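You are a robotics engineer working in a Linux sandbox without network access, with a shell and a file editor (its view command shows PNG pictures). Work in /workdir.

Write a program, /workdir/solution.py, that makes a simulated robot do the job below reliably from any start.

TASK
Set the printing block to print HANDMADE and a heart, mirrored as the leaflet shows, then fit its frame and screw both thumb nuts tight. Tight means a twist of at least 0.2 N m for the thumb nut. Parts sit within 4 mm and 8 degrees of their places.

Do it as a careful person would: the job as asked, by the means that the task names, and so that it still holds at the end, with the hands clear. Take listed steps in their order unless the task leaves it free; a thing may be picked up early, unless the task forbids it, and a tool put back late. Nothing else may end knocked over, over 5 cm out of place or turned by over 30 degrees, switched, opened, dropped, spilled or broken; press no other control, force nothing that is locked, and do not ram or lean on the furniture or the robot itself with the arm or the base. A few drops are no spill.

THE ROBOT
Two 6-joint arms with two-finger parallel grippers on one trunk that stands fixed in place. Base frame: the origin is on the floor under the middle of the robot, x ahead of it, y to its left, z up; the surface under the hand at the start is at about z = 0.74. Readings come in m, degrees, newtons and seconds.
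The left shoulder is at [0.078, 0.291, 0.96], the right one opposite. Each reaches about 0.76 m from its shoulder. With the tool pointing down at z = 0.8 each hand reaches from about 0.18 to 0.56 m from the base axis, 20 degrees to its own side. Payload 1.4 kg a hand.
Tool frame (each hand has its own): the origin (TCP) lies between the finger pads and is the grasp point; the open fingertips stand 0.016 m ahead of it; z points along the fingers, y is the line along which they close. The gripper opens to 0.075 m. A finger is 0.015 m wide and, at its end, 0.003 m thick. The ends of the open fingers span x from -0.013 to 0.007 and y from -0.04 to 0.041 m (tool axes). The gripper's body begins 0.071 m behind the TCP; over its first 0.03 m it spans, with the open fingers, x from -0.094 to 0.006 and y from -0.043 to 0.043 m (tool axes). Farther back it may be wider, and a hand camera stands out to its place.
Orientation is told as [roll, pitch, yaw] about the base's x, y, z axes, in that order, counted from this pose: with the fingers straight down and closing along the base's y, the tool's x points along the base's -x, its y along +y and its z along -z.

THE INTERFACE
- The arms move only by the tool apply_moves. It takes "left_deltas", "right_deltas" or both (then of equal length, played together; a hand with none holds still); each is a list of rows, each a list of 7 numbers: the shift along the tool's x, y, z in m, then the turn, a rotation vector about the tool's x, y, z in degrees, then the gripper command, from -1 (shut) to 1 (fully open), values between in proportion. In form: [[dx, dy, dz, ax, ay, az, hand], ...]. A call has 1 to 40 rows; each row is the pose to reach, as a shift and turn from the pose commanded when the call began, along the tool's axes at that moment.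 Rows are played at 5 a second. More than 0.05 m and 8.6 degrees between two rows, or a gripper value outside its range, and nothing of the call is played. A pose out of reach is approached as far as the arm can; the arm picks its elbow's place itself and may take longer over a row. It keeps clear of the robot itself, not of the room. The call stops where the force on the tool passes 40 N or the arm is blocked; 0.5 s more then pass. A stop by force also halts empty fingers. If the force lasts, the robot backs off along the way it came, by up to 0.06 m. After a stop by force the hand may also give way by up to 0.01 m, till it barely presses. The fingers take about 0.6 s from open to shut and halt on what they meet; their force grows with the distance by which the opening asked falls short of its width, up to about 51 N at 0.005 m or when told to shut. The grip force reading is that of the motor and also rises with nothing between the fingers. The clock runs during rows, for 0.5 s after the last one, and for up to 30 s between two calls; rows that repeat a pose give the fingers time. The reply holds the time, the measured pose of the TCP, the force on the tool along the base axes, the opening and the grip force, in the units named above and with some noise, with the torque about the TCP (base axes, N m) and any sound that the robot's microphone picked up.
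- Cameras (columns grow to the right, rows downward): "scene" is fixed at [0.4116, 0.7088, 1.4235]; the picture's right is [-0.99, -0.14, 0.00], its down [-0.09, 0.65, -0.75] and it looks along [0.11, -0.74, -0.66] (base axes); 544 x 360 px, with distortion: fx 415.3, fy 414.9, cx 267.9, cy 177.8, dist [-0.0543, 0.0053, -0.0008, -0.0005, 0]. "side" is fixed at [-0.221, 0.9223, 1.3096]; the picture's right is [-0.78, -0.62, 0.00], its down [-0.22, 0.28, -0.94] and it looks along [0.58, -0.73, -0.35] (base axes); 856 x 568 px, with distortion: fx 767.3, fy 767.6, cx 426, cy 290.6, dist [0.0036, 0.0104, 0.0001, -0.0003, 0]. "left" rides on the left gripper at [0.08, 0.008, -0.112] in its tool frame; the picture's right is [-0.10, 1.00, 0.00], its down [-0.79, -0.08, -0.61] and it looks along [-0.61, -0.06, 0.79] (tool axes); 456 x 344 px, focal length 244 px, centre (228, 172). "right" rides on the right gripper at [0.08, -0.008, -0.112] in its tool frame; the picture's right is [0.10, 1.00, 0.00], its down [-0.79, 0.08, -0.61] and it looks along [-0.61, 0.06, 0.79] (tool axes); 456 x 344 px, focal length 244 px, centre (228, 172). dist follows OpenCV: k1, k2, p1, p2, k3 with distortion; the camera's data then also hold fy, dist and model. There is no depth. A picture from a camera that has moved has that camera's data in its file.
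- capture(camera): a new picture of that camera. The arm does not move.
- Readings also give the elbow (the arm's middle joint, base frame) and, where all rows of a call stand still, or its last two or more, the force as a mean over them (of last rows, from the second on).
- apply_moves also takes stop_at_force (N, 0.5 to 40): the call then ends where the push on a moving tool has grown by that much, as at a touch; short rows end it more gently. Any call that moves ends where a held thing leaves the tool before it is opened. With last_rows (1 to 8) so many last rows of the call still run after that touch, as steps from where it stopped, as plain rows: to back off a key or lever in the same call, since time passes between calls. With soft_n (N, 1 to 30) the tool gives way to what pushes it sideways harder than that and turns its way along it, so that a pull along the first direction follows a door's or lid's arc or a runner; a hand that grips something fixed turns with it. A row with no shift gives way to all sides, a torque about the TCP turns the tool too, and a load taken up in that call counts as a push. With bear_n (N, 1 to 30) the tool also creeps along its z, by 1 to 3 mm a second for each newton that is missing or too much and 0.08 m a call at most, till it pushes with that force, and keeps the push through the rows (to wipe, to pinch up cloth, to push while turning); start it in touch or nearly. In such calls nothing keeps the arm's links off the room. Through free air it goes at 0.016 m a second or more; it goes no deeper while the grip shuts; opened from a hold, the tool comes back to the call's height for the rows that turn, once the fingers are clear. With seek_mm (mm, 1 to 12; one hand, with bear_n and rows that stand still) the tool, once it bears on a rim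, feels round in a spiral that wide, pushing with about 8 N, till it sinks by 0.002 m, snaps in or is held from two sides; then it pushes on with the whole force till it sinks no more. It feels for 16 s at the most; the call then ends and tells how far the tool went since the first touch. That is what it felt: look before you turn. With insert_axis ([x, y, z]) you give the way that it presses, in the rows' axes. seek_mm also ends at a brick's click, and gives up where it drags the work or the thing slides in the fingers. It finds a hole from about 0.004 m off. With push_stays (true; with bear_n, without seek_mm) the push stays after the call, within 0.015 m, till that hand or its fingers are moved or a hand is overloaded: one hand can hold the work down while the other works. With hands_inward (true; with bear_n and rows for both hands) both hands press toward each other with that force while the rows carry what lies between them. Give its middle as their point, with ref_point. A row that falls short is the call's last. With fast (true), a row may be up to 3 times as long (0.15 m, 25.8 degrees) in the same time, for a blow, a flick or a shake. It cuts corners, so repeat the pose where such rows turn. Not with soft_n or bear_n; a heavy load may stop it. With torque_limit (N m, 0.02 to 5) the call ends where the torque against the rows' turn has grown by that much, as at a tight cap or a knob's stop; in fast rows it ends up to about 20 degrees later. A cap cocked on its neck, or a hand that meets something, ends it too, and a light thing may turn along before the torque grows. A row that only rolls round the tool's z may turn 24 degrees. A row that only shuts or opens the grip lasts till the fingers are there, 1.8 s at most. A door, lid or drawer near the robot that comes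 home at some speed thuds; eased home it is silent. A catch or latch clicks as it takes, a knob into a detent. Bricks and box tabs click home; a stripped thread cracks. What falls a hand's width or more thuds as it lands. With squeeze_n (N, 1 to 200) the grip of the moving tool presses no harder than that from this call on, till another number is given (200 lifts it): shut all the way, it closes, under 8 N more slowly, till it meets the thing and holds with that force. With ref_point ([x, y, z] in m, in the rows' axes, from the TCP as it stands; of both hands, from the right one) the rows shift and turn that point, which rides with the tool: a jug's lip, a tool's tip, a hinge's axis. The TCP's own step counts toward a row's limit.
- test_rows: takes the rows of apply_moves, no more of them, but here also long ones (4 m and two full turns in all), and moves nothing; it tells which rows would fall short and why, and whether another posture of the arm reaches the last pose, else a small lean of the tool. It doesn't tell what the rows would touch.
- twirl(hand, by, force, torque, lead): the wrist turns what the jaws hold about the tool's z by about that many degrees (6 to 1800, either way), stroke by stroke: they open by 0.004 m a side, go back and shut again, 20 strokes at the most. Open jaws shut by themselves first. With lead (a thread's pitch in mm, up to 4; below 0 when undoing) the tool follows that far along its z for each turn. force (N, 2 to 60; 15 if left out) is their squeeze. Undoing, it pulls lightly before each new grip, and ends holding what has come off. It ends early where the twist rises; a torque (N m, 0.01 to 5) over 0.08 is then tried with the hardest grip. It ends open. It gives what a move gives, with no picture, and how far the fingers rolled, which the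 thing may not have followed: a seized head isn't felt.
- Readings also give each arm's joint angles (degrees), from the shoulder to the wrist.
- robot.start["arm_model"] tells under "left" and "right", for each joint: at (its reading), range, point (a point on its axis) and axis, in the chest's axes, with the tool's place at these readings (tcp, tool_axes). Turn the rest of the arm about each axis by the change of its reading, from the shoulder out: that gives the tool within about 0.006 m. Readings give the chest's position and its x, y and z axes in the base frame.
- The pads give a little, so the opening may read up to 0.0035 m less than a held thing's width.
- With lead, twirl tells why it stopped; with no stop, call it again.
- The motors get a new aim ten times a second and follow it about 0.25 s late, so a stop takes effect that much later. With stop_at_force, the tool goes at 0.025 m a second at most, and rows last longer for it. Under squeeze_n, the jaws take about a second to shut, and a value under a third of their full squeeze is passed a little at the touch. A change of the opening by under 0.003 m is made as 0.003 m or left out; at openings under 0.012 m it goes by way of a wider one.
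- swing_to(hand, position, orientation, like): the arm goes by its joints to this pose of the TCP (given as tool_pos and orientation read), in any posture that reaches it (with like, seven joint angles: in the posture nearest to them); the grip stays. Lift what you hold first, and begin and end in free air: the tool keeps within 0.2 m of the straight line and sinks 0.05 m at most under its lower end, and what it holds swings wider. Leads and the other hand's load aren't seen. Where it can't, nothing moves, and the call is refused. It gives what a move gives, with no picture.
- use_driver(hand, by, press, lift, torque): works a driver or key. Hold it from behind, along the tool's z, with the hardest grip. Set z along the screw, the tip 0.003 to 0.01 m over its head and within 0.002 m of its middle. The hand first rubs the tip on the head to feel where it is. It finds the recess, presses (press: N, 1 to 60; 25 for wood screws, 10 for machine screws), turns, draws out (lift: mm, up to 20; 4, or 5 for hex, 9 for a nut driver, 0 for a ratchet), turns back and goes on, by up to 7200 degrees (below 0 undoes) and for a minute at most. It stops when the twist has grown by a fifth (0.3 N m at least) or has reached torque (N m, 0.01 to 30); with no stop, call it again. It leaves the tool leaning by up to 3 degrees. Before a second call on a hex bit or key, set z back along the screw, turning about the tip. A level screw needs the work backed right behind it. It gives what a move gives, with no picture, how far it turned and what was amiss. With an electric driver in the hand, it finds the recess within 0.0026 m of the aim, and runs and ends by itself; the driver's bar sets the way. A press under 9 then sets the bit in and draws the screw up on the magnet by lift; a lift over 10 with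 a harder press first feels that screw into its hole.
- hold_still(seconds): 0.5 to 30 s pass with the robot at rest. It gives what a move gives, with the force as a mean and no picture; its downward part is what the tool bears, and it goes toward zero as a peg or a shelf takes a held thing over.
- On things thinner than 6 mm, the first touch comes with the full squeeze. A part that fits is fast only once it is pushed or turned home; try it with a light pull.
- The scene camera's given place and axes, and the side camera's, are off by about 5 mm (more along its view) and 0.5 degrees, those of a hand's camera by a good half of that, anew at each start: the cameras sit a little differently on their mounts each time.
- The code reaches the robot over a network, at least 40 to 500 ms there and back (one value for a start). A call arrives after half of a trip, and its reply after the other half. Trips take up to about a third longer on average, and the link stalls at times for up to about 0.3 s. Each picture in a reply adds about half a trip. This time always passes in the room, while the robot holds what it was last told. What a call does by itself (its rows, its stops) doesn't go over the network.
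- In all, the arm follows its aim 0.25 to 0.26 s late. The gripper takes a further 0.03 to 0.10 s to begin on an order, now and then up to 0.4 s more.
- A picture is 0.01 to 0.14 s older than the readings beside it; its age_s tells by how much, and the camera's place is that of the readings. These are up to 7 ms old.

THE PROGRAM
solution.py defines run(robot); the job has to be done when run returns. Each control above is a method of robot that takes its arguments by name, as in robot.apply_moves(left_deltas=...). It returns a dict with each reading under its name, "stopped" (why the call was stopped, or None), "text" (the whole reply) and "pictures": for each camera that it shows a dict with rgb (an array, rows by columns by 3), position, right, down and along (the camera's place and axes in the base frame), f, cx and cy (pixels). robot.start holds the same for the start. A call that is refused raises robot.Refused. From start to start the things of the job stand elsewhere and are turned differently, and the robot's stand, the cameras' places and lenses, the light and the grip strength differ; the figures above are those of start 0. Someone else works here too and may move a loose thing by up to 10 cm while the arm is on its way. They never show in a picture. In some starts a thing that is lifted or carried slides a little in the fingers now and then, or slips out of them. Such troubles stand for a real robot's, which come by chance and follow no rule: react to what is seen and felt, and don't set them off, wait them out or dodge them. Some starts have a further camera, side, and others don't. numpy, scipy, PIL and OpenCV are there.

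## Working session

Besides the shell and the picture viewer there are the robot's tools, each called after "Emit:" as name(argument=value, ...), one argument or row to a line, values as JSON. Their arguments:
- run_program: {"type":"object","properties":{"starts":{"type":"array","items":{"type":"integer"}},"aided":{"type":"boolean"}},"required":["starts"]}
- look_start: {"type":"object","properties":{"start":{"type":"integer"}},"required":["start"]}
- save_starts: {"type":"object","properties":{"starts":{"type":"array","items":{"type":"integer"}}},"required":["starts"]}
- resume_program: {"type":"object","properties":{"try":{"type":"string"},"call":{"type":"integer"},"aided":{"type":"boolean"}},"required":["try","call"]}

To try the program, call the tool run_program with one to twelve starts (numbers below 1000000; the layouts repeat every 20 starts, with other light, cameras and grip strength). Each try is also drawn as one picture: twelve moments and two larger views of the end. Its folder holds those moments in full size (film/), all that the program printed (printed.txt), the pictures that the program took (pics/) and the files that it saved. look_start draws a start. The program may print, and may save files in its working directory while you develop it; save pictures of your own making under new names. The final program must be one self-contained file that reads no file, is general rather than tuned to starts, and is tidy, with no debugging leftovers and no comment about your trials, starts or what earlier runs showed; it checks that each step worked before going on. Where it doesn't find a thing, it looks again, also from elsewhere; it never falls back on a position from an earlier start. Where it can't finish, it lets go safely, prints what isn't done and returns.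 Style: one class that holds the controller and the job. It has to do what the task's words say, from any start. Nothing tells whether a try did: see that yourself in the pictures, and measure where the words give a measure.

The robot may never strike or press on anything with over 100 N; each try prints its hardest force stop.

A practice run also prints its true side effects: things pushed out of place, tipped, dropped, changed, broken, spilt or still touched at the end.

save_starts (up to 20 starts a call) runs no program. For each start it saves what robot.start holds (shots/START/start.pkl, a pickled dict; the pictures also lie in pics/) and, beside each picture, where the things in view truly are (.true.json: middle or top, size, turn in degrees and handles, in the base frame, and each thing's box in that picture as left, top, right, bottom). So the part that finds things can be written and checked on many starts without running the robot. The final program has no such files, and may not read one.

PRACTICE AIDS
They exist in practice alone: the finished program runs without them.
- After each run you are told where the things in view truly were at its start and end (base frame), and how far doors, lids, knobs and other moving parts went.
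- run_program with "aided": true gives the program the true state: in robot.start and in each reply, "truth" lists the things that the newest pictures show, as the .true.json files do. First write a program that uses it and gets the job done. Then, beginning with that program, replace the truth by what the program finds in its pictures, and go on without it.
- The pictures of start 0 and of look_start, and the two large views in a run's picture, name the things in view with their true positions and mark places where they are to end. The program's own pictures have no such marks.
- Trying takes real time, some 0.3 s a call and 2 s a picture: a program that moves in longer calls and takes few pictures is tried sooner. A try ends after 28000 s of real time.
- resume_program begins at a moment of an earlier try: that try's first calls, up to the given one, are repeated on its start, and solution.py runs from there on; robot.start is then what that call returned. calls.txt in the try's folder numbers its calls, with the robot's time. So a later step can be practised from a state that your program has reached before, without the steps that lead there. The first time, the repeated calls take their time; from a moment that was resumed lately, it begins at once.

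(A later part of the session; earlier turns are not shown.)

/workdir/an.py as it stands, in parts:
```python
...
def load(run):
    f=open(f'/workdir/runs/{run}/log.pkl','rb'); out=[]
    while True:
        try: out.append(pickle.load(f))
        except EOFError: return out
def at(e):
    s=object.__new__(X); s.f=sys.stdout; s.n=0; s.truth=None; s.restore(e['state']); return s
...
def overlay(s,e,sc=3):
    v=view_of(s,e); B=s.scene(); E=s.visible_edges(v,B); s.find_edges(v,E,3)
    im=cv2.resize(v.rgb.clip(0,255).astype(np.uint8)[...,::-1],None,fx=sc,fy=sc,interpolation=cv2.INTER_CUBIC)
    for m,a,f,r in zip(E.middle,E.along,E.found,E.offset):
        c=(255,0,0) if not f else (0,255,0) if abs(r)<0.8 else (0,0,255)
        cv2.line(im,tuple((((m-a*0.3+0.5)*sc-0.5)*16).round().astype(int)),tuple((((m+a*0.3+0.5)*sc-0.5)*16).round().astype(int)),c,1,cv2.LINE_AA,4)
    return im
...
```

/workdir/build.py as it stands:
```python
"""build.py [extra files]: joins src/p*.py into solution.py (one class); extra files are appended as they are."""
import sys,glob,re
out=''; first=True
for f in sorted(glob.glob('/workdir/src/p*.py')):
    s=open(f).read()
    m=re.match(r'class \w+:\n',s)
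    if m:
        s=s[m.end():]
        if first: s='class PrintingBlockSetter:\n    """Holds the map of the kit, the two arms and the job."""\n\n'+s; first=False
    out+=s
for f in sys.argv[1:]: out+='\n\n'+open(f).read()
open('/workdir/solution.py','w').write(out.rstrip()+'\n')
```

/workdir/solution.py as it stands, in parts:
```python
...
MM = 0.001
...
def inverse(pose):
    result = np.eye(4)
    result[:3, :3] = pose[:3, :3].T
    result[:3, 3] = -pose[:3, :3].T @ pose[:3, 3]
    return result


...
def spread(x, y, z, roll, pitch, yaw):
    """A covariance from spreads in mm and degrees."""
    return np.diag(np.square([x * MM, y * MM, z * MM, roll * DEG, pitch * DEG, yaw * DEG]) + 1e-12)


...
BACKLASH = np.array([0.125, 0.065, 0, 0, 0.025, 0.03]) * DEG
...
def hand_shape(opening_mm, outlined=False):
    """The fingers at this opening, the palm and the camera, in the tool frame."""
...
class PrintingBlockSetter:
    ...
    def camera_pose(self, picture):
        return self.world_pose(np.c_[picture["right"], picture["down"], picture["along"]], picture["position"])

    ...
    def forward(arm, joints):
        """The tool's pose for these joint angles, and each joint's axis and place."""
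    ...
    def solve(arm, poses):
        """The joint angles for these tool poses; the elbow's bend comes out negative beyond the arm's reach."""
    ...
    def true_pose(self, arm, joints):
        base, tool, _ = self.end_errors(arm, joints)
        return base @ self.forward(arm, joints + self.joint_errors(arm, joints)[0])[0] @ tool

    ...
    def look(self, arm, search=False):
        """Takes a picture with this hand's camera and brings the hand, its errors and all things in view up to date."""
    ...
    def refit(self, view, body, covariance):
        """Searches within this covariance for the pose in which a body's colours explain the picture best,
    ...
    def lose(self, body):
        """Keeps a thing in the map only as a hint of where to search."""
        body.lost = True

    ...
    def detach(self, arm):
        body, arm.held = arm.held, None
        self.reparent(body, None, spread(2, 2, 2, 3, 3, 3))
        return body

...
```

View /workdir/tmp/o.png

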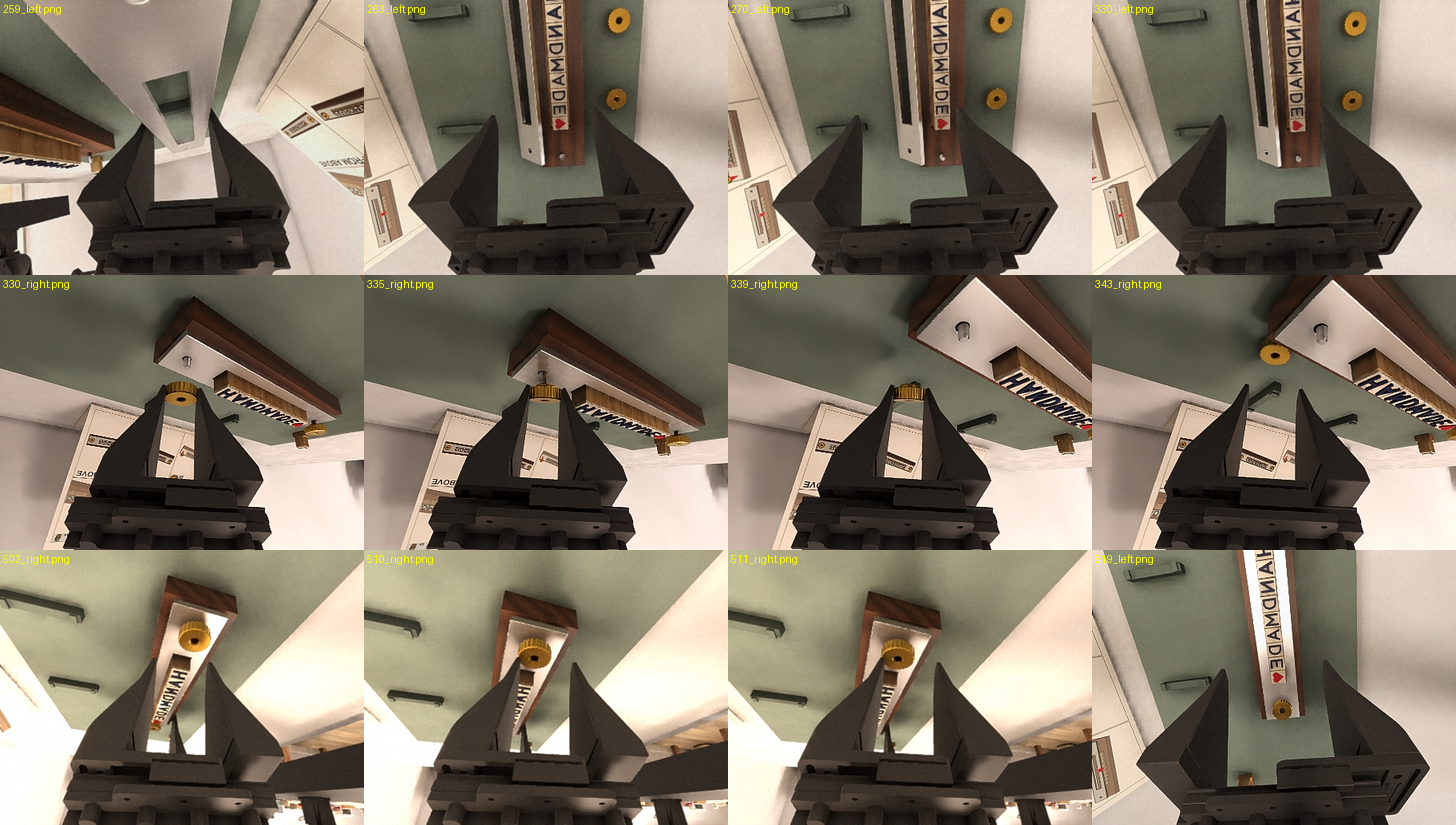

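```bash
cd /workdir && A=runs/059_start502/pics; python3 mont.py tmp/o.png 4 0.8 $A/267_left.png $A/274_left.png $A/278_left.png $A/282_left.png $A/306_left.png $A/326_left.png $A/333_left.png $A/342_left.png; cat src/p5_look.py
```

```text
class Look:
    # ------------------------------------------------------------------ looking

    def scene(self):
        known = [body for body in self.bodies if not any(link.lost for link in self.chain(body))]
        return known + [arm.hand for arm in self.arms]

    def of_kind(self, kind, lost=False):
        return [body for body in self.bodies if body.kind == kind and body.lost == lost]

    def in_view(self, view, body):
        local = apply(self.in_camera(view, body), body.shape.corners)
        pixels = self.project(view, local[local[:, 2] > 0.02])
        return len(pixels) > 0 and np.all(pixels.max(0) > 0) and np.all(pixels.min(0) < view.size)

    def capture(self, name):
        return self.robot.capture(camera=name)["pictures"][name]

    def look(self, arm, search=False):
        """Takes a picture with this hand's camera and brings the hand, its errors and all things in view up to date."""
        picture = self.capture(arm.name)
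        slopes = self.predict_hand(arm)
        view = self.make_view(picture, arm.hand, arm.mount)
        if arm.calibration < 0.7 and arm.opening > FULL_OPENING - MM:
            self.calibrate_mount(arm, view)
        predicted, before = arm.hand.pose, arm.hand.covariance
        if self.register(view, 0.6) or self.register_anew(view):
            self.learn_errors(arm, slopes, step_to(predicted, arm.hand.pose), before, arm.hand.covariance)
            self.check_bodies(view)
            for kind in RESTS:
                for body in self.of_kind(kind, lost=True):
                    self.revive(view, body)
                wanted = self.of_kind(kind, lost=True) or search and kind in ("block", "nut")
                if wanted and (kind == "holder" or not self.holder.lost):
                    self.add_strays(view, kind)
            self.read_letters(view)
        return view

    def calibrate_mount(self, arm, view):
        """Finds where the camera truly sits, from the outline of the open fingers."""
        shape, fits = hand_shape(round(FULL_OPENING / MM), True), []
        for start in grid(*[[0, -5 * MM, 5 * MM]] * 3):
            fingers = self.make_body("fingers", shift(*start), spread(6, 6, 6, 0, 0, 0), arm.hand, shape)
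            edges, _ = self.fit(view, [fingers], [fingers], (10, 6, 4, 3, 2))
            fits.append((edges.good.sum() / len(shape.pieces), fingers.pose[:3, 3]))
        share = max(share for share, _ in fits)
        if share > arm.calibration:
            offset = np.median([offset for other, offset in fits if other > 0.9 * share], axis=0)
            arm.calibration, arm.mount = share, shift(*-offset) @ arm.mount
            view.mount = arm.mount

    def in_doubt(self, view):
        """Whether the camera's pose is too unsure for a narrow search."""
        sway = np.sqrt(np.diag(view.carrier.covariance))
        return view.f * (sway[3:].max() + sway[:3].max() / np.linalg.norm(self.in_camera(view, self.board)[:3, 3])) > 5

    def register(self, view, share):
        """Fits the camera and the things in view, with a wide search if the narrow one fails.
        Returns whether this share of the edges agrees, from about where the camera should be."""
        bodies = [body for body in self.scene() if body.kind == "hand" or self.in_view(view, body)]
        free = [view.carrier] + [body for body in bodies if body.kind != "hand" and body.covariance is not None]
        saved, in_doubt = [(body.pose, body.covariance) for body in free], self.in_doubt(view)
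        for wide in (True,) if in_doubt else (False, True):
            for body, (pose, covariance) in zip(free, saved):
                body.pose, body.covariance = pose, covariance + self.unrest(body) * (25 if wide else 1)
            if wide and view.carrier.kind == "hand":
                self.align_roughly(view, bodies, 8 * DEG if in_doubt else 3 * DEG)
            view.edges, covariances = self.fit(view, bodies, free, (12, 8, 5, 3, 2) if wide else (5, 3, 2))
            around = np.array([not self.rides_on(body, view.carrier) for body in bodies])[view.edges.owner]
            step = step_to(saved[0][0], view.carrier.pose)
            view.fitted = (view.edges.good[around].sum() >= max(15, share * around.sum())
                           and step @ np.linalg.solve(view.carrier.covariance, step) < 60)
            if view.fitted:
                break
        for body, (pose, covariance), new in zip(free, saved, covariances):
            body.pose, body.covariance = (body.pose, new) if view.fitted else (pose, covariance)
        for body in self.bodies:
            self.grade(body, view.edges, np.array([other is body for other in bodies])[view.edges.owner])
        return view.fitted

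    @staticmethod
    def grade(body, edges, mine):
        """Notes how many edge pieces of a body show and what share agrees; no one direction outweighs the others."""
        counts = np.bincount(edges.axis[mine], minlength=3)
        weights = (np.minimum(counts, 6) / np.maximum(counts, 1))[edges.axis[mine]]
        body.shown, body.agreement = len(weights), weights @ edges.good[mine] / max(1, weights.sum())

    def register_anew(self, view):
        """Registers a picture in which the holder or the frame may lie elsewhere than the map has it."""
        saved = {body: dict(vars(body)) for body in (self.holder, self.frame)}
        for body in saved:
            if body.parent is None and not body.lost and self.in_view(view, body) and not self.in_doubt(view):
                body.shown, body.agreement = 0, 0.0
                self.follow(view, body)
        if not self.register(view, 0.4):
            for body, values in saved.items():
                vars(body).update(values)
        return view.fitted

    @staticmethod
    def unrest(body):
        """How much a thing may shift unnoticed between two pictures."""
        if body.kind in ("hand", "camera"):
            return spread(0.2, 0.2, 0.2, 0.05, 0.05, 0.05)
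        if body.parent is not None and body.parent.kind == "hand":
            return spread(0.15, 0.05, 0.15, 0.2, 0.4, 0.1)
        if body.parent is not None and body.kind == "nut":
            return spread(0, 0, 0.6, 0, 0, 0)
        return spread(0.2, 0.2, 0, 0, 0, 0.1 if body.shape.radius > 0.05 else 0.5 * (body.kind == "block"))

    def fit_alone(self, view, body, covariance, radii, others):
        """Fits one body while the camera and the others stay."""
        body.covariance = covariance
        edges, (body.covariance,) = self.fit(view, [body] + others, [body], radii, 1)
        self.grade(body, edges, edges.owner == 0)

    def refit(self, view, body, covariance):
        """Searches within this covariance for the pose in which a body's colours explain the picture best,
        and fits its edges from there."""
        riders = [other for other in self.scene() if other is not body and self.rides_on(other, body)]
        others = [other for other in self.scene()
                  if not self.rides_on(other, body) and (other.kind == "hand" or self.in_view(view, other))]
        outline = self.project(view, apply(self.in_camera(view, body), body.shape.corners))
        low, high = np.clip([outline.min(0) - 20, outline.max(0) + 20], 0, view.size - 1)
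        stride = max(1, int(np.sqrt(np.prod(high - low)) / 70))
        pixels = grid(*[np.arange(int(a), int(b) + 1, stride) for a, b in zip(low, high)])
        scores = self.colour_scores(view, self.scene())[pixels[:, 1], pixels[:, 0]]
        _, _, behind, distance = self.cast(view, others, pixels.astype(float))
        scores = scores - scores[np.arange(len(pixels)), behind, None]
        start, centre = body.pose, shift(*body.shape.middle)
        axes = np.linalg.cholesky(covariance).T

        def merit(state):
            body.pose = moved(start @ centre, state @ axes) @ inverse(centre)
            _, _, material, depth = self.cast(view, [body] + riders, pixels.astype(float))
            return scores[depth < distance, material[depth < distance]].sum()

        state = np.zeros(6)
        first = best = merit(state)
        scale = 0.015 * max(first, 0.3 * np.count_nonzero(self.cast(view, [body], pixels.astype(float))[0] == 0))
        levers = np.repeat([1, body.shape.radius], 3)
        ways = [way for way in np.eye(6) if np.linalg.norm(way @ axes * levers) > 1.5 * MM]
        ways += [(a + sign * b) * 0.7 for a, b in combinations(ways, 2) for sign in (1, -1)]
        for sizes in (-2, -1, 1, 2), (-1, -0.5, 0.5, 1), (-0.5, -0.25, 0.25, 0.5), (-0.2, 0.2):
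            for way in ways:
                for trial in [state + size * way for size in sizes]:
                    if (value := merit(trial) - scale * trial @ trial) > best:
                        best, state = value, trial
        merit(state * (best > first + 2 * scale))
        self.fit_alone(view, body, covariance, (3, 2, 2), riders + others)

    def check_bodies(self, view):
        """Follows the parts that have slid in the fingers and the things that have shifted on the board."""
        for body in self.scene():
            if any(arm.held is body for arm in self.arms):
                before = dict(vars(body))
                if body.shown and (body.kind == "nut" or body.agreement < 0.7 or body.parent is not view.carrier):
                    self.refit(view, body, SLIDES[body.kind])
                slid = np.abs(apply(body.pose, STUDS) - apply(before["pose"], STUDS)).max()
                if (body.kind == "block" and body.agreement < before["agreement"] + 0.2
                        or body.kind == "frame" and slid < 2 * MM):
                    vars(body).update(before)
            elif body.kind in RESTS and body.shown >= 4 and body.agreement < 0.6:
                close = np.linalg.norm(self.in_camera(view, body)[:3, 3]) < 0.19
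                if body.parent is None or body.kind == "nut" and close:
                    self.follow(view, body)

    def follow(self, view, body):
        """Searches for a thing near its place in the map. A loose one that should show but doesn't counts as lost."""
        before = dict(vars(body))
        self.refit(view, body, self.unrest(body) * (25 if body.parent else 900 if body.shape.radius > 0.05 else 400))
        if body.agreement < max(0.55, before["agreement"] + 0.15) or body.shown < max(4, 0.6 * before["shown"]):
            vars(body).update(before)
        if body.parent is None and body.agreement < (0.3 if body is self.holder else 0.5):
            merit, share = self.coverage(view, self.scene(), body)
            if merit < 0 and share > (0.1 if body.shape.radius > 0.05 else 0.3):
                self.lose(body)

    def lose(self, body):
        """Keeps a thing in the map only as a hint of where to search."""
        body.lost = True

    def revive(self, view, body):
        """Takes a lost thing back if the picture shows it in its seat, or the holder near its last place."""
        places = {"holder": [body.pose], "frame": [shift(0, 0, HOLDER_TOP)], "block": [],
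                  "nut": [shift(0, arm.side * STUDS[0, 1], 33 * MM) for arm in self.arms if not self.nut_on(arm)]}
        before = dict(vars(body))
        for place in places[body.kind]:
            vars(body).update(pose=place, parent=None if body is self.holder else self.holder,
                              lost=False, shown=0, agreement=0.0)
            if body in self.scene() and self.in_view(view, body):
                self.follow(view, body)
                if body.shown >= 8 and body.agreement > 0.55 and self.coverage(view, self.scene(), body)[0] > 0.3:
                    return
        vars(body).update(before)

    def find_kit(self):
        """Starts the map with the board, the holder and the frame as the fixed camera shows them."""
        for retries in 2, 1, 0:
            picture = self.robot.start["pictures"]["scene"] if retries == 2 else self.capture("scene")
            self.scene_camera = self.make_body("camera", self.camera_pose(picture), spread(2, 2, 2, 0.2, 0.2, 0.2))
            view = self.make_view(picture, self.scene_camera, np.eye(4))
            self.board, self.bodies = self.make_body("board", shift(0.5, 0, 0)), []
            self.colour_scores(view, [self.board] + self.scene())
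            if all(self.add_large_body(view, kind) for kind in ("board", "holder", "frame")):
                _, self.holder, self.frame = self.bodies
                self.register(view, 0.4)
                self.bodies.append(self.make_body("cradle", shift(0, 0, -CRADLE_TOP) @ self.frame.pose))
                return
            for arm in self.arms:
                self.park(arm)
        raise Trouble("the board, the holder or the frame is not in sight")

    def add_large_body(self, view, kind):
        """Enters the best match for the one thing of this kind. Returns whether there is one."""
        found = [self.locate(view, self.scene(), kind, pixel, UPRIGHT, [CRADLE_TOP if kind == "frame" else 0.0])
                 for pixel in self.stray_blobs(view, self.scene(), kind)[:3]]
        pose, merit = max(found, key=lambda pair: pair[1], default=(None, 0.0))
        if merit > 0.3:
            body = self.make_body(kind, pose @ turn(0, 0, np.pi * (pose[0, 0] < 0)))
            body.covariance = spread(5, 5, 0, 0, 0, 2)
            if kind == "board":
                for _ in range(2):
                    self.refit(view, body, spread(20, 60, 0, 0, 0, 3))
                self.board, body.covariance = body, spread(10, 10, 0, 0, 0, 2)
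            self.bodies.append(body)
        return merit > 0.3

    def floor_at(self, points):
        """The height of the board, or beside it of the table, under these points."""
        limits = self.board.shape.corners.max(0)[:2] + 3 * MM
        beside = np.any(np.abs(apply(inverse(self.board.pose), points)[..., :2]) > limits, axis=-1)
        return -BOARD_THICKNESS * beside

    def likely_heights(self, view, kind, pixel):
        """The heights on which a thing of this kind may lie that shows at this pixel."""
        heights = [self.floor_at(self.ground_point(view, pixel, SHAPES[kind].middle[2]))]
        x, y, _ = np.abs(apply(inverse(self.holder.pose), self.ground_point(view, pixel, 35 * MM)))
        if kind != "holder" and x < 45 * MM and y < 140 * MM:
            heights += {"block": [SLOT_FLOOR, HOLDER_TOP], "frame": [HOLDER_TOP, STUD_TOP, PAD_TOP],
                        "nut": [FRAME_TOP, THREAD_TOP]}[kind]
        return heights + [CRADLE_TOP] * (kind == "frame")

    def add_strays(self, view, kind):
        """Enters the things of this kind that the picture shows and the map lacks."""
        large = kind in ("holder", "frame")
        for pixel in self.stray_blobs(view, self.scene(), kind)[:12]:
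            lost = self.of_kind(kind, lost=True)
            known = [body for body in self.scene() if body.kind == kind]
            if self.cast(view, known, pixel[None])[0][0] >= 0 or large and not lost:
                continue
            heights = self.likely_heights(view, kind, pixel)
            pose, merit = self.locate(view, self.scene(), kind, pixel, RESTS[kind] if lost else UPRIGHT, heights)
            distance = np.linalg.norm((pose - view.carrier.pose @ view.mount)[:3, 3])
            if merit < (0.15 if kind == "frame" else 0.25) or not large and distance > 0.35:
                continue
            pose = pose @ turn(0, 0, np.pi * (large and pose[0, 0] < 0))
            body = self.make_body(kind, pose, shape=self.sought_shape(kind))
            self.fit_alone(view, body, spread(3, 3, 0, 0, 0, 10 * (kind != "nut")), (4, 3, 2), self.scene())
            if lost and body.agreement < (0.75 if large else 0.5) and kind != "holder":
                self.refit(view, body, spread(4, 4, 8, 3, 8, 3) if large else spread(4, 4, 4, 15, 15, 10))
            merit, share = self.coverage(view, self.scene(), body)
            if merit > 0.3 and share > (0.4 if large else 0.6 if lost else 0.8) and body.agreement > 0.4:
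                self.enter(body, lost)

    def enter(self, body, lost):
        """Puts a found thing in the map, as the nearest of the lost ones if there are any."""
        offsets = apply(inverse(self.holder.pose), body.pose[:3, 3]) - STUDS
        if body.kind == "nut" and np.linalg.norm(offsets[:, :2], axis=1).min() < 5 * MM:
            body.pose = shift(0, np.sign(offsets[:, 1].mean()) * STUDS[0, 1], max(offsets[0, 2], FRAME_TOP))
            body.parent = self.holder
        body.shape = SHAPES[body.kind]
        body.covariance = 50 * self.unrest(body) + (0 if body.parent else body.covariance)
        if lost:
            old = min(lost, key=lambda other: np.linalg.norm((self.place_of(other) - self.place_of(body))[:3, 3]))
            vars(old).update(vars(body), letter=old.letter)
        else:
            self.bodies.append(body)

    def read_letters(self, view):
        """Names the loose blocks, and measures by their letters where the blocks in the slot stand."""
        for block in self.of_kind("block"):
            if block.parent is self.holder:
                merits = self.match_letters(view, block, [block.letter], 5)
                merit, _, upside_down, offset = merits[0] if merits else (0.0, None, False, None)
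                block.shown, block.agreement = 10 * bool(merits), 0.0
                if merit > 0.6 and not upside_down and abs(offset[0]) < 2.2 * MM:
                    block.pose, block.agreement = shift(0, offset[1]) @ block.pose, merit
            elif block.shown and block.agreement > 0.4 and block.parent is None:
                merits = self.match_letters(view, block, GLYPHS, 1.5)
                if merits and merits[0][0] > 0.55 and merits[0][0] - merits[1][0] > max(0.08, block.sureness):
                    (_, block.letter, upside_down, _), block.sureness = merits[0], merits[0][0] - merits[1][0]
                    if upside_down or block.letter in SAME_UPSIDE_DOWN and block.pose[0, 0] < -0.1:
                        block.pose = block.pose @ turn(0, 0, np.pi)
```

View /workdir/tmp/o.png

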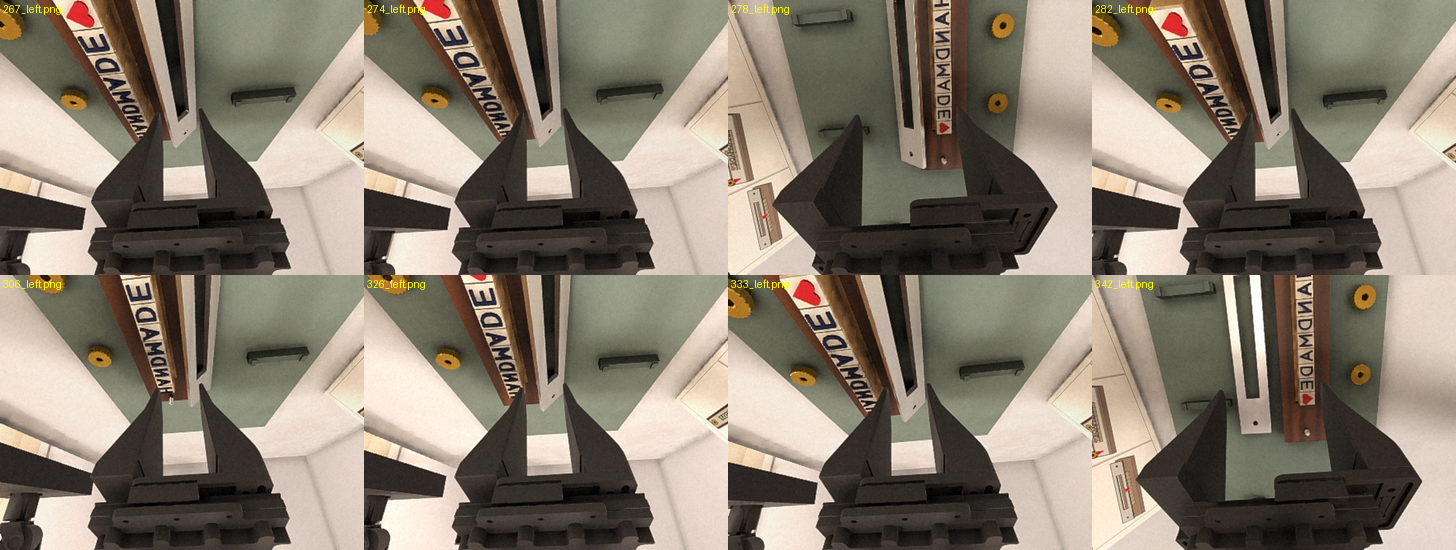

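```bash
cd /workdir && python3 build.py xd.py && cat res.py
```

```text
"""res.py RUN CALL body.py: builds solution.py that restores the logged state at that call and runs body.py (s = controller)."""
import sys,os,pickle,base64,zlib,textwrap
run,call,body=sys.argv[1],int(sys.argv[2]),sys.argv[3]
os.system('cd /workdir && python3 build.py xd.py')
f=open(f'/workdir/runs/{run}/log.pkl','rb'); st=None
try:
    while True:
        e=pickle.load(f)
        if e['n']==call: st=e['state']
except EOFError: pass
assert st
open('/workdir/solution.py','a').write('''
import base64,zlib
STATE=%r
def run(robot):
    np.set_printoptions(precision=2,suppress=True,linewidth=250,legacy='1.25')
    s=object.__new__(X); s.robot=robot; s.f=open('trace.txt','w'); s.lf=open('log.pkl','wb'); s.n=%d; s.npic=0; s.truth=None; s.row_checked=True; s.twists=dict(left=0.,right=0.); s.result_checked=s.frame_pressed=False
    s.restore(pickle.loads(zlib.decompress(base64.b64decode(STATE)))); L,R=s.arms; s.reply=robot.start
    try:
%s
    except Trouble as t: print('TROUBLE',t)
    s.say('END')
'''%(base64.b64encode(zlib.compress(pickle.dumps(st))).decode(),call,textwrap.indent(open(body).read(),' '*8)))
```

Emit:
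run_program(
  starts=[502],
  aided=true,
)

```text
start 502: the program ran to its end; ended at 1178 s after 527 calls; force stops 0; side effects: none; picture: runs/060_start502/film.png
truly, at the start (base frame, m): type holder middle [0.479, 0.082, 0.768], turned -91.0 degrees; letter h block middle [0.556, -0.105, 0.766], turned -85.0 degrees; letter a block middle [0.493, 0.326, 0.766], turned -89.0 degrees; letter n block middle [0.562, 0.265, 0.766], turned -94.0 degrees; letter d block middle [0.422, 0.268, 0.766], turned -87.0 degrees; letter m block middle [0.486, -0.104, 0.766], turned -95.0 degrees; letter a block middle [0.485, -0.164, 0.766], turned -88.0 degrees; letter d block middle [0.555, -0.165, 0.766], turned 86.0 degrees; letter e block middle [0.416, -0.102, 0.766], turned 92.0 degrees; heart block middle [0.492, 0.266, 0.766], turned 89.0 degrees; locking frame middle [0.614, 0.079, 0.763], turned -91.0 degrees; thumb nut middle [0.407, 0.127, 0.754], turned -91.0 degrees; thumb nut middle [0.406, 0.039, 0.754], turned -91.0 degrees; letter t block middle [0.423, 0.328, 0.766], turned -97.0 degrees; letter k block middle [0.415, -0.162, 0.766], turned -91.0 degrees; letter l block middle [0.563, 0.325, 0.766], turned -86.0 degrees
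truly, at the end (base frame, m): type holder middle [0.48, 0.079, 0.768], turned -93.0 degrees; letter h block middle [0.476, 0.015, 0.778], turned -93.0 degrees; letter a block middle [0.477, 0.03, 0.778], turned -93.0 degrees; letter n block middle [0.478, 0.046, 0.778], turned -93.0 degrees; letter d block middle [0.478, 0.062, 0.778], turned -93.0 degrees; letter m block middle [0.479, 0.078, 0.778], turned -93.0 degrees; letter a block middle [0.48, 0.093, 0.778], turned -93.0 degrees; letter d block middle [0.481, 0.109, 0.778], turned -93.0 degrees; letter e block middle [0.482, 0.125, 0.778], turned -93.0 degrees; heart block middle [0.483, 0.141, 0.778], turned -93.0 degrees; locking frame middle [0.48, 0.079, 0.775], turned -93.0 degrees; thumb nut middle [0.486, 0.189, 0.784], turned -80.0 degrees; thumb nut middle [0.474, -0.031, 0.784], turned -125.0 degrees; letter t block middle [0.423, 0.328, 0.766], turned -97.0 degrees; letter k block middle [0.415, -0.162, 0.766], turned -91.0 degrees; letter l block middle [0.563, 0.325, 0.766], turned -86.0 degrees
The printing block is set. Twist on the nuts: 0.42 and 0.44 N m.
calls 527 pics 116 cpu 40
```

```bash
cd /workdir && cat > t502.py <<'E'
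exec(open('/workdir/an.py').read())
import json
L=load('060_start502')
k=[i for i,e in enumerate(L) if 'pic' in e and at(e).arms[0].held is at(e).frame][0]
e=L[k]; s=at(e); s.lf=open('/dev/null','wb'); s.npic=0; arm=s.arms[0]
m0=inverse(s.forward(arm,arm.joints+BACKLASH*arm.drag)[0])@s.camera_pose(e['pic'])
s.lose(s.detach(arm))
def feed(name,opening):
    p=json.load(open(f'runs/059_start502/pics/{name}.json')); p['rgb']=cv2.imread(f'runs/059_start502/pics/{name}.png')[...,::-1].copy()
    arm.joints=arm.aim=s.solve(arm,s.camera_pose(p)@inverse(m0)); arm.opening=opening*MM; arm.hand.shape=hand_shape(opening); arm.hand.pose=s.true_pose(arm,arm.joints)
    s.pic=p; s.capture=lambda n:p
    v=s.look(arm,True); print('   ',name,'frame',s.frame.lost,s.rel(s.frame),s.frame.shown,round(s.frame.agreement,2)); return v,p
ims=[]
for a,b in (('263_left','267_left'),('270_left','274_left'),('278_left','282_left'),('330_left','333_left')):
    s.lose(s.frame); feed(a,75); v,p=feed(b,30)
    ims.append(overlay(s,dict(pic=p,arm='left'),3)[:620,250:900])
    s.frame.lost=False; s.refit(v,s.frame,spread(4,4,8,3,8,3)); print('    refit',s.rel(s.frame),s.frame.shown,round(s.frame.agreement,2))
    ims.append(overlay(s,dict(pic=p,arm='left'),3)[:620,250:900])
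cv2.imwrite('tmp/o.png',cv2.resize(np.vstack([np.hstack(ims[0::2]),np.hstack(ims[1::2])]),None,fx=0.65,fy=0.65,interpolation=cv2.INTER_AREA))
E
python3 t502.py | cut -c1-200; cp solution.py tmp/dev.py
```

```text
Traceback (most recent call last):
  File "/workdir/t502.py", line 4, in <module>
    k=[i for i,e in enumerate(L) if 'pic' in e and at(e).arms[0].held is at(e).frame][0]
      ~~~~~~~~~~~~~~~~~~~~~~~~~~~~~~~~~~~~~~~~~~~~~~~~~~~~~~~~~~~~~~~~~~~~~~~~~~~~~~~^^^
IndexError: list index out of range
```

View /workdir/tmp/o.png

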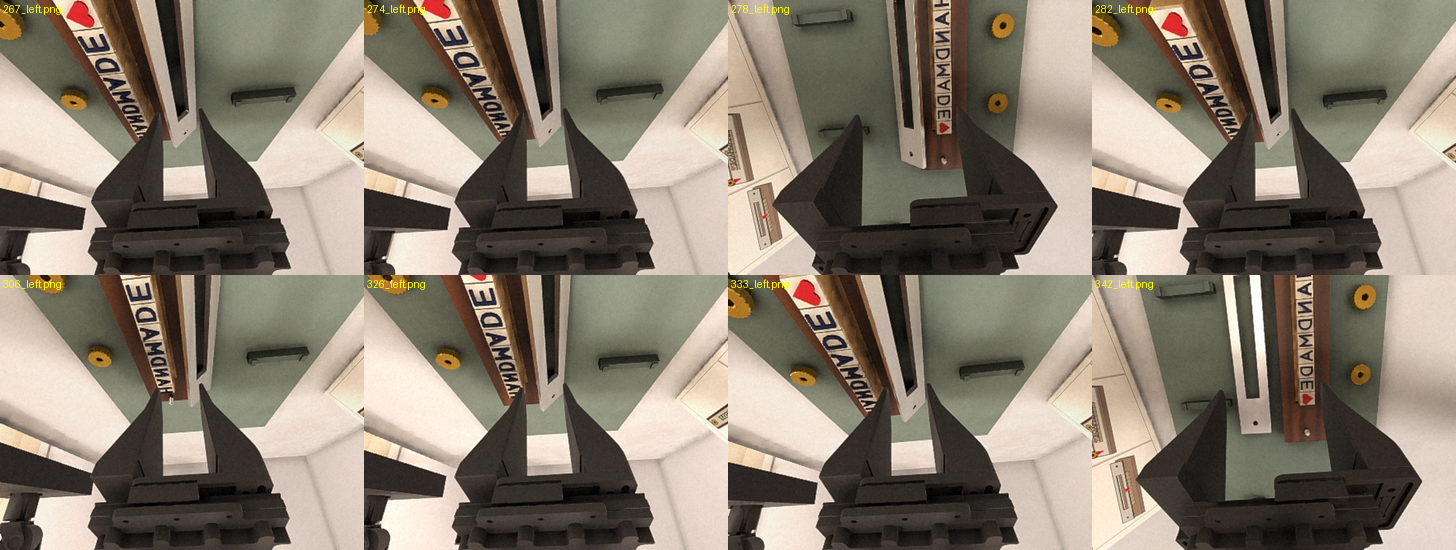

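```bash
cd /workdir && sed -i "s/at(e).arms\[0\].held is at(e).frame/(q:=at(e)).arms[0].held is q.frame/" t502.py && python3 t502.py | cut -c1-200
```

```text
0 look 0 l True 128 0.56 inn [ 0.4 -0.3  0.4  0.1  0.3 -0.2] 6.5s  [('nut', None, 18, 0.56, False), ('nut', None, 18, 0.56, False)]
    263_left frame False [38.9 -5.7 16.2 -0.2 48.   0.4] 106 0.8
0 look 0 l True 180 0.71 inn [ 1.9  0.9  0.5 -0.   0.   0.1] 0.4s  
    267_left frame False [38.5 -5.8 16.2  0.  48.  -0. ] 98 0.6
    refit [39.  -5.8 15.2 -0.1 44.4 -0.1] 96 0.87
0 look 0 l True 109 0.62 inn [-0.5 -0.9 -1.2  0.1  0.3 -0.2] 5.0s  [('nut', None, 18, 0.5, False), ('nut', None, 17, 0.58, False)]
    270_left frame False [39.3 -5.9 16.2 -0.2 48.   0.4] 108 0.8
0 look 0 l True 174 0.76 inn [ 1.3  0.6  0.6 -0.  -0.   0.1] 0.3s  
    274_left frame False [38.5 -5.4 16.2  0.  48.  -0.1] 94 0.67
    refit [39.  -4.9 15.4 -0.3 44.5 -0.1] 88 0.99
0 look 0 l True 109 0.61 inn [-0.5 -0.4 -1.   0.1  0.2 -0.2] 5.5s  [('frame', None, 83, 0.57, False), ('nut', None, 18, 0.55, False), ('nut', None, 17, 0.53, False)]
    278_left frame False [ 46.   -2.4  13.9   0.1 -64.4   0.1] 83 0.57
0 look 0 l True 117 0.68 inn [ 0.9  0.4  0.8 -0.  -0.1  0.1] 7.5s  [('holder', None, 57, 0.44, False), ('frame', None, 0, 0.0, True)]
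    282_left frame True [ 46.1  -2.4  13.9   0.1 -64.4   0. ] 0 0.0
    refit [ 44.9  -3.5   0.9   0.7 -53.7  -0.5] 51 0.41
0 look 0 l True 113 0.64 inn [-0.2 -0.2 -0.4  0.1  0.1 -0.1] 5.3s  [('nut', None, 18, 0.45, False)]
    330_left frame False [39.3 -4.5 13.8 -0.9 44.3 -0.5] 111 0.83
0 look 0 l True 175 0.96 inn [ 0.9  0.3  0.7 -0.  -0.1  0.1] 0.3s  
    333_left frame False [39.  -5.8 15.5 -0.2 44.6 -0.1] 93 0.97
    refit [39.  -6.2 15.5 -0.  44.5 -0.1] 93 0.97
```

View /workdir/tmp/o.png

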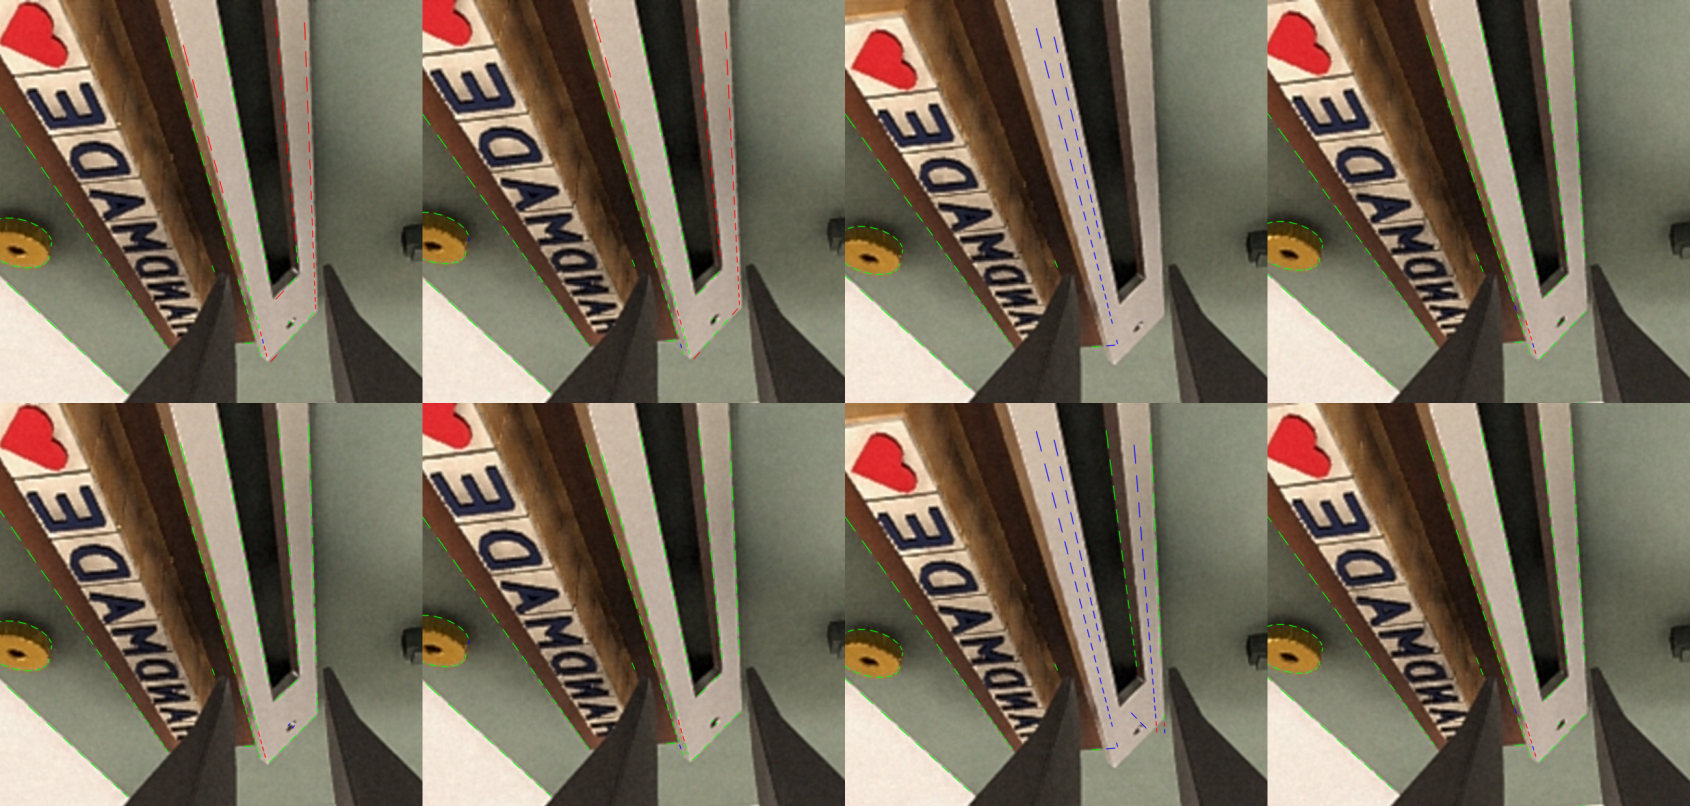

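```bash
cd /workdir && cat src/p3_search.py
```

```text
class Search:
    # ------------------------------------------------------------------ finding things by their colours

    def colour_scores(self, view, bodies):
        """For each pixel and material, how well they agree (-1 to 1); 0 where a hand is in the way."""
        if view.scores is None:
            looks = self.features(cv2.GaussianBlur(view.rgb, (0, 0), 0.7))
            material = self.render(view, [b for b in bodies if b.kind in ("board", "hand")], 4)[2]
            sample = looks[2::4, 2::4][material == BOARD]
            if len(sample) > 200:
                view.carrier.green = np.median(sample[sample[:, 1] <= np.median(sample[:, 1])], axis=0)
            looks -= view.carrier.green
            looks[(view.rgb.max(-1) > 250) & (view.rgb.min(-1) > 215)] = LOOKS[TABLE]
            distance = np.stack([np.square((looks - look) / LOOK_WIDTHS).sum(-1) for look in LOOKS], -1)
            scores = np.exp(-0.25 * (distance - distance.min(-1, keepdims=True)))
            scores = [scores[..., [k] + ALSO_SHOWS.get(k, [])].max(-1) for k in range(len(LOOKS))]
            view.scores, view.free = np.stack(scores, -1) * 2 - 1, self.enlarged(view, material != FINGER)
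            if view.carrier is self.scene_camera:
                self.blank_arms(view)
            view.scores *= view.free[..., None]
        return view.scores

    def blank_arms(self, view):
        """Marks the pixels that the arms' links may cover as not free."""
        for arm in self.arms:
            joints = apply(self.in_camera(view), self.forward(arm, arm.joints)[2])
            for point in np.linspace(joints[:-1], joints[1:], 12).reshape(-1, 3):
                if point[2] > 0.1:
                    pixel, radius = self.project(view, point), view.f * 0.05 / point[2]
                    cv2.circle(view.free, tuple(map(int, pixel)), int(radius), 0, -1)

    @staticmethod
    def enlarged(view, mask):
        return cv2.resize(mask.astype(np.uint8), tuple(view.size), interpolation=cv2.INTER_NEAREST)

    def render(self, view, bodies, step):
        """The model's picture at every so many pixels."""
        columns, rows = (np.arange(step // 2, size, step, dtype=float) for size in view.size)
        return self.cast(view, bodies, grid(columns, rows).reshape(len(rows), len(columns), 2))

    def align_roughly(self, view, bodies, span):
        """Turns the camera by up to this angle so that the model's colours cover the picture's."""
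        width, height = view.size
        pixels = grid(np.arange(-40.0, width + 40, 5), np.arange(-40.0, height, 5))
        around = [body for body in bodies if body.kind != "hand" and not self.rides_on(body, view.carrier)]
        material = self.cast(view, around, pixels)[2]
        scores = self.colour_scores(view, bodies)
        scores = ((scores - scores[view.free > 0].mean(0)) * view.free[..., None]).astype(np.float32)
        rays, best, step = self.rays(view, pixels), np.zeros(3), span / 3
        steps = grid(*[np.arange(-3, 4)] * 3)
        for blur in (4, 2, 1):
            soft = np.pad(cv2.GaussianBlur(scores, (0, 0), blur), ((1, 1), (1, 1), (0, 0)))
            tries = best + steps * step
            spots = self.project(view, rays @ Rotation.from_rotvec(tries).as_matrix()).round().astype(int) + 1
            total = soft[spots[..., 1].clip(0, height + 1), spots[..., 0].clip(0, width + 1), material].sum(1)
            best, step = tries[np.argmax(total)], step / 3
        view.carrier.pose = view.carrier.pose @ view.mount @ turn(*best) @ inverse(view.mount)

    def ground_point(self, view, pixel, height):
        """Where the ray through this pixel meets the level plane at this height."""
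        camera = view.carrier.pose @ view.mount
        ray = self.rays(view, np.asarray(pixel, float)) @ camera[:3, :3].T
        return camera[:3, 3] + ray * ((height - camera[2, 3]) / np.minimum(ray[..., 2:], -1e-3))

    def coverage(self, view, bodies, body):
        """How well the colours agree where the model shows this body (-1 to 1), and what share of it shows."""
        outline = self.project(view, apply(self.in_camera(view, body), body.shape.corners))
        low, high = outline.min(0), outline.max(0)
        pixels = grid(*np.linspace(low, high, 30).T)
        pixels = pixels[self.cast(view, [body], pixels)[0] == 0]
        inside = pixels[np.all((pixels >= 0) & (pixels <= view.size - 1), axis=1)]
        index, _, material, _ = self.cast(view, [body] + [b for b in bodies if b is not body], inside)
        columns, rows = inside[index == 0].round().astype(int).T
        if not len(rows):
            return 0.0, 0.0
        return self.colour_scores(view, bodies)[rows, columns, material[index == 0]].mean(), len(rows) / len(pixels)

    def sought_shape(self, kind):
        """The shape to search for; the holder comes with all that rides on it."""
        riders = [body for body in self.bodies if body.parent and body.parent.kind == kind and not body.lost]
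        solids = [(apply(body.pose, part.corners) / MM, part.material) for body in riders for part in body.shape.parts]
        parts = SHAPES[kind].parts + (make_shape(solids).parts if solids else [])
        return Record(**{**vars(SHAPES[kind]), "parts": parts})

    def stray_blobs(self, view, bodies, kind):
        """Pixel middles of the patches in this kind's colour that no known body accounts for, largest first."""
        material, shape = MAIN_MATERIAL[kind], SHAPES[kind]
        mask = self.colour_scores(view, bodies)[..., material] > 0.8
        shown = self.render(view, bodies, 2)[2]
        grounds = [BOARD, CRADLE] + [TABLE] * (kind != "frame") + [WALNUT, METAL] * bool(self.of_kind(kind, lost=True))
        known = np.isin(shown, grounds, invert=True) | (shown == material)
        mask &= self.enlarged(view, cv2.dilate(known.astype(np.uint8), np.ones((3, 3)))) == 0
        mask = cv2.morphologyEx(mask.astype(np.uint8), cv2.MORPH_CLOSE, np.ones((3, 3)))
        _, _, stats, middles = cv2.connectedComponentsWithStats(mask)
        points = self.ground_point(view, middles, shape.middle[2])
        area = stats[:, 4] * (apply(inverse(view.carrier.pose @ view.mount), points)[:, 2] / view.f / shape.radius) ** 2
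        on_board = apply(inverse(self.board.pose), points)
        keep = (np.abs(on_board[:, 1]) < 0.45) & (on_board[:, 0] > -0.28) & (on_board[:, 0] < 0.16)
        keep &= (area > 0.08) & (stats[:, 4] > 8)
        return [middles[k] for k in np.argsort(-area) if k and keep[k]]

    def match(self, view, bodies, kind, poses, reach):
        """Slides each pose over the picture by up to reach pixels. Returns the best pose and its merit (up to 1)."""
        trial = self.make_body(kind, poses[0], shape=self.sought_shape(kind))
        middle = apply(self.in_camera(view, trial), trial.shape.middle)
        radius = view.f * trial.shape.radius * np.linalg.norm(middle) / middle[2] ** 2
        step = max(1.0, radius / 40)
        half, slide = int(radius / step) + 4, int(np.ceil(reach / step))
        centre, line = self.project(view, middle), np.arange(-half - slide, half + slide + 1) * step
        window = (centre + grid(line, line).reshape(len(line), len(line), 2)).astype(np.float32)
        scores = self.colour_scores(view, bodies)
        materials = {part.material for part in trial.shape.parts}
        patches = np.array([cv2.remap(np.ascontiguousarray(plane, np.float32), window, None, cv2.INTER_LINEAR)
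                            for plane in scores.transpose(2, 0, 1)])
        index, _, material, depth = self.cast(view, [b for b in bodies if b.kind not in ("board", "cradle")], window)
        known, camera = index >= 0, view.carrier.pose @ view.mount
        heights = apply(camera, self.rays(view, window) * np.minimum(depth, 9)[..., None])[..., 2]
        hidden = known & (depth < middle[2]) & (heights > apply(trial.pose, trial.shape.corners)[:, 2].min() + 3 * MM)
        unexplained = np.maximum(-np.take_along_axis(patches, material[None], 0)[0], -0.3)
        patches[:, known] = np.minimum(patches, unexplained)[:, known]
        patches[:, hidden] = 0
        rim = -np.maximum(patches[MAIN_MATERIAL[kind]], 0)
        best = (-np.inf, poses[0], None, 1)
        for trial.pose in poses:
            index, _, material, _ = self.cast(view, [trial], window[slide:-slide, slide:-slide])
            inside = (index == 0).astype(np.float32)
            total = cv2.matchTemplate(rim, cv2.dilate(inside, np.ones((7, 7))) - inside, cv2.TM_CCORR)
            for k in materials:
                total += cv2.matchTemplate(patches[k], (material == k).astype(np.float32), cv2.TM_CCORR)
            _, peak, _, spot = cv2.minMaxLoc(total)
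            if peak > best[0]:
                best = (peak, trial.pose, (np.array(spot) - slide) * step, inside.sum())
        peak, pose, slid, area = best
        height = apply(pose, trial.shape.middle)[2]
        offset = self.ground_point(view, centre + slid, height) - self.ground_point(view, centre, height)
        return shift(*offset) @ pose, peak / max(area, 1)

    @staticmethod
    def resting_pose(kind, rest, yaw, point, height):
        """The pose of a thing that lies that way up, with its middle over this point."""
        shape, pose = SHAPES[kind], turn(0, 0, yaw) @ rest
        pose[:2, 3] = point[:2] - apply(pose, shape.middle)[:2]
        pose[2, 3] = height - apply(pose, shape.corners)[:, 2].min()
        return pose

    def locate(self, view, bodies, kind, pixel, rests, heights):
        """The pose in which a thing of this kind best explains the patch at this pixel, and its merit."""
        shape, found = SHAPES[kind], []
        for rest, height in product(rests, heights):
            lift = apply(self.resting_pose(kind, rest, 0, np.zeros(2), height), shape.middle)[2]
            point = self.ground_point(view, pixel, lift)
            reach = 0.6 * shape.radius * view.f / np.linalg.norm(point - (view.carrier.pose @ view.mount)[:3, 3])
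            step = 20 * DEG if shape.radius < 0.05 else 6 * DEG
            circle_of_turns = np.pi if abs(rest[2, 2]) > 0.9 else 2 * np.pi
            yaws = np.arange(0, circle_of_turns, step) - np.pi / 2 if kind != "nut" or abs(rest[2, 2]) < 0.9 else [0.0]
            for _ in range(2):
                poses = [self.resting_pose(kind, rest, yaw, point, height) for yaw in yaws]
                pose, merit = self.match(view, bodies, kind, poses, reach)
                point, reach, step = apply(pose, shape.middle), reach / 3, step / 4
                yaws = yaw_of(pose @ inverse(rest)) + step * np.arange(-2, 3)
            found.append((merit - 0.1 * (rest[2, 2] < 0.9), pose))
        merit, pose = max(found, key=lambda pair: pair[0])
        return pose, merit

    def match_letters(self, view, block, letters, reach):
        """How well each letter matches a block's top within reach mm, best first:
        the merit, the letter, whether it is upside down, and its offset in the block's x and y."""
        pose = self.in_camera(view, block)
        eye = inverse(pose)[:3, 3] - [0, 0, 35 * MM]
        margin = round(2 * reach)
        right, up = grid((np.arange(-margin, 28 + margin) - 13.5) / 2, (15.5 - np.arange(-margin, 32 + margin)) / 2).T
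        points = apply(pose, np.c_[up, -right, np.full(len(up), 35.0)] * MM).reshape(32 + 2 * margin, -1, 3)
        pixels, probes = self.project(view, points), points[margin + 1:-margin:7, margin + 1:-margin:6]
        if (eye[2] < 0.45 * np.linalg.norm(eye) or view.f * eye[2] / (eye @ eye) < 0.55 / MM
                or pixels.min() < 0 or np.any(pixels > view.size - 1)
                or np.any(self.cast(view, self.scene(), self.project(view, probes))[3] < probes[..., 2] - 4 * MM)):
            return []
        ink, merits = -cv2.remap(view.rgb[..., 1].copy(), pixels.astype(np.float32), None, cv2.INTER_CUBIC), []
        for letter in letters:
            for way in (1,) if letter in SAME_UPSIDE_DOWN else (1, -1):
                glyph = glyph_image(letter)[::way, ::way].copy()
                _, merit, _, spot = cv2.minMaxLoc(cv2.matchTemplate(ink, glyph, cv2.TM_CCOEFF_NORMED))
                merits.append((merit, letter, way < 0, (margin - np.array(spot[::-1])) / 2 * MM))
        return sorted(merits, key=lambda entry: -entry[0])
```

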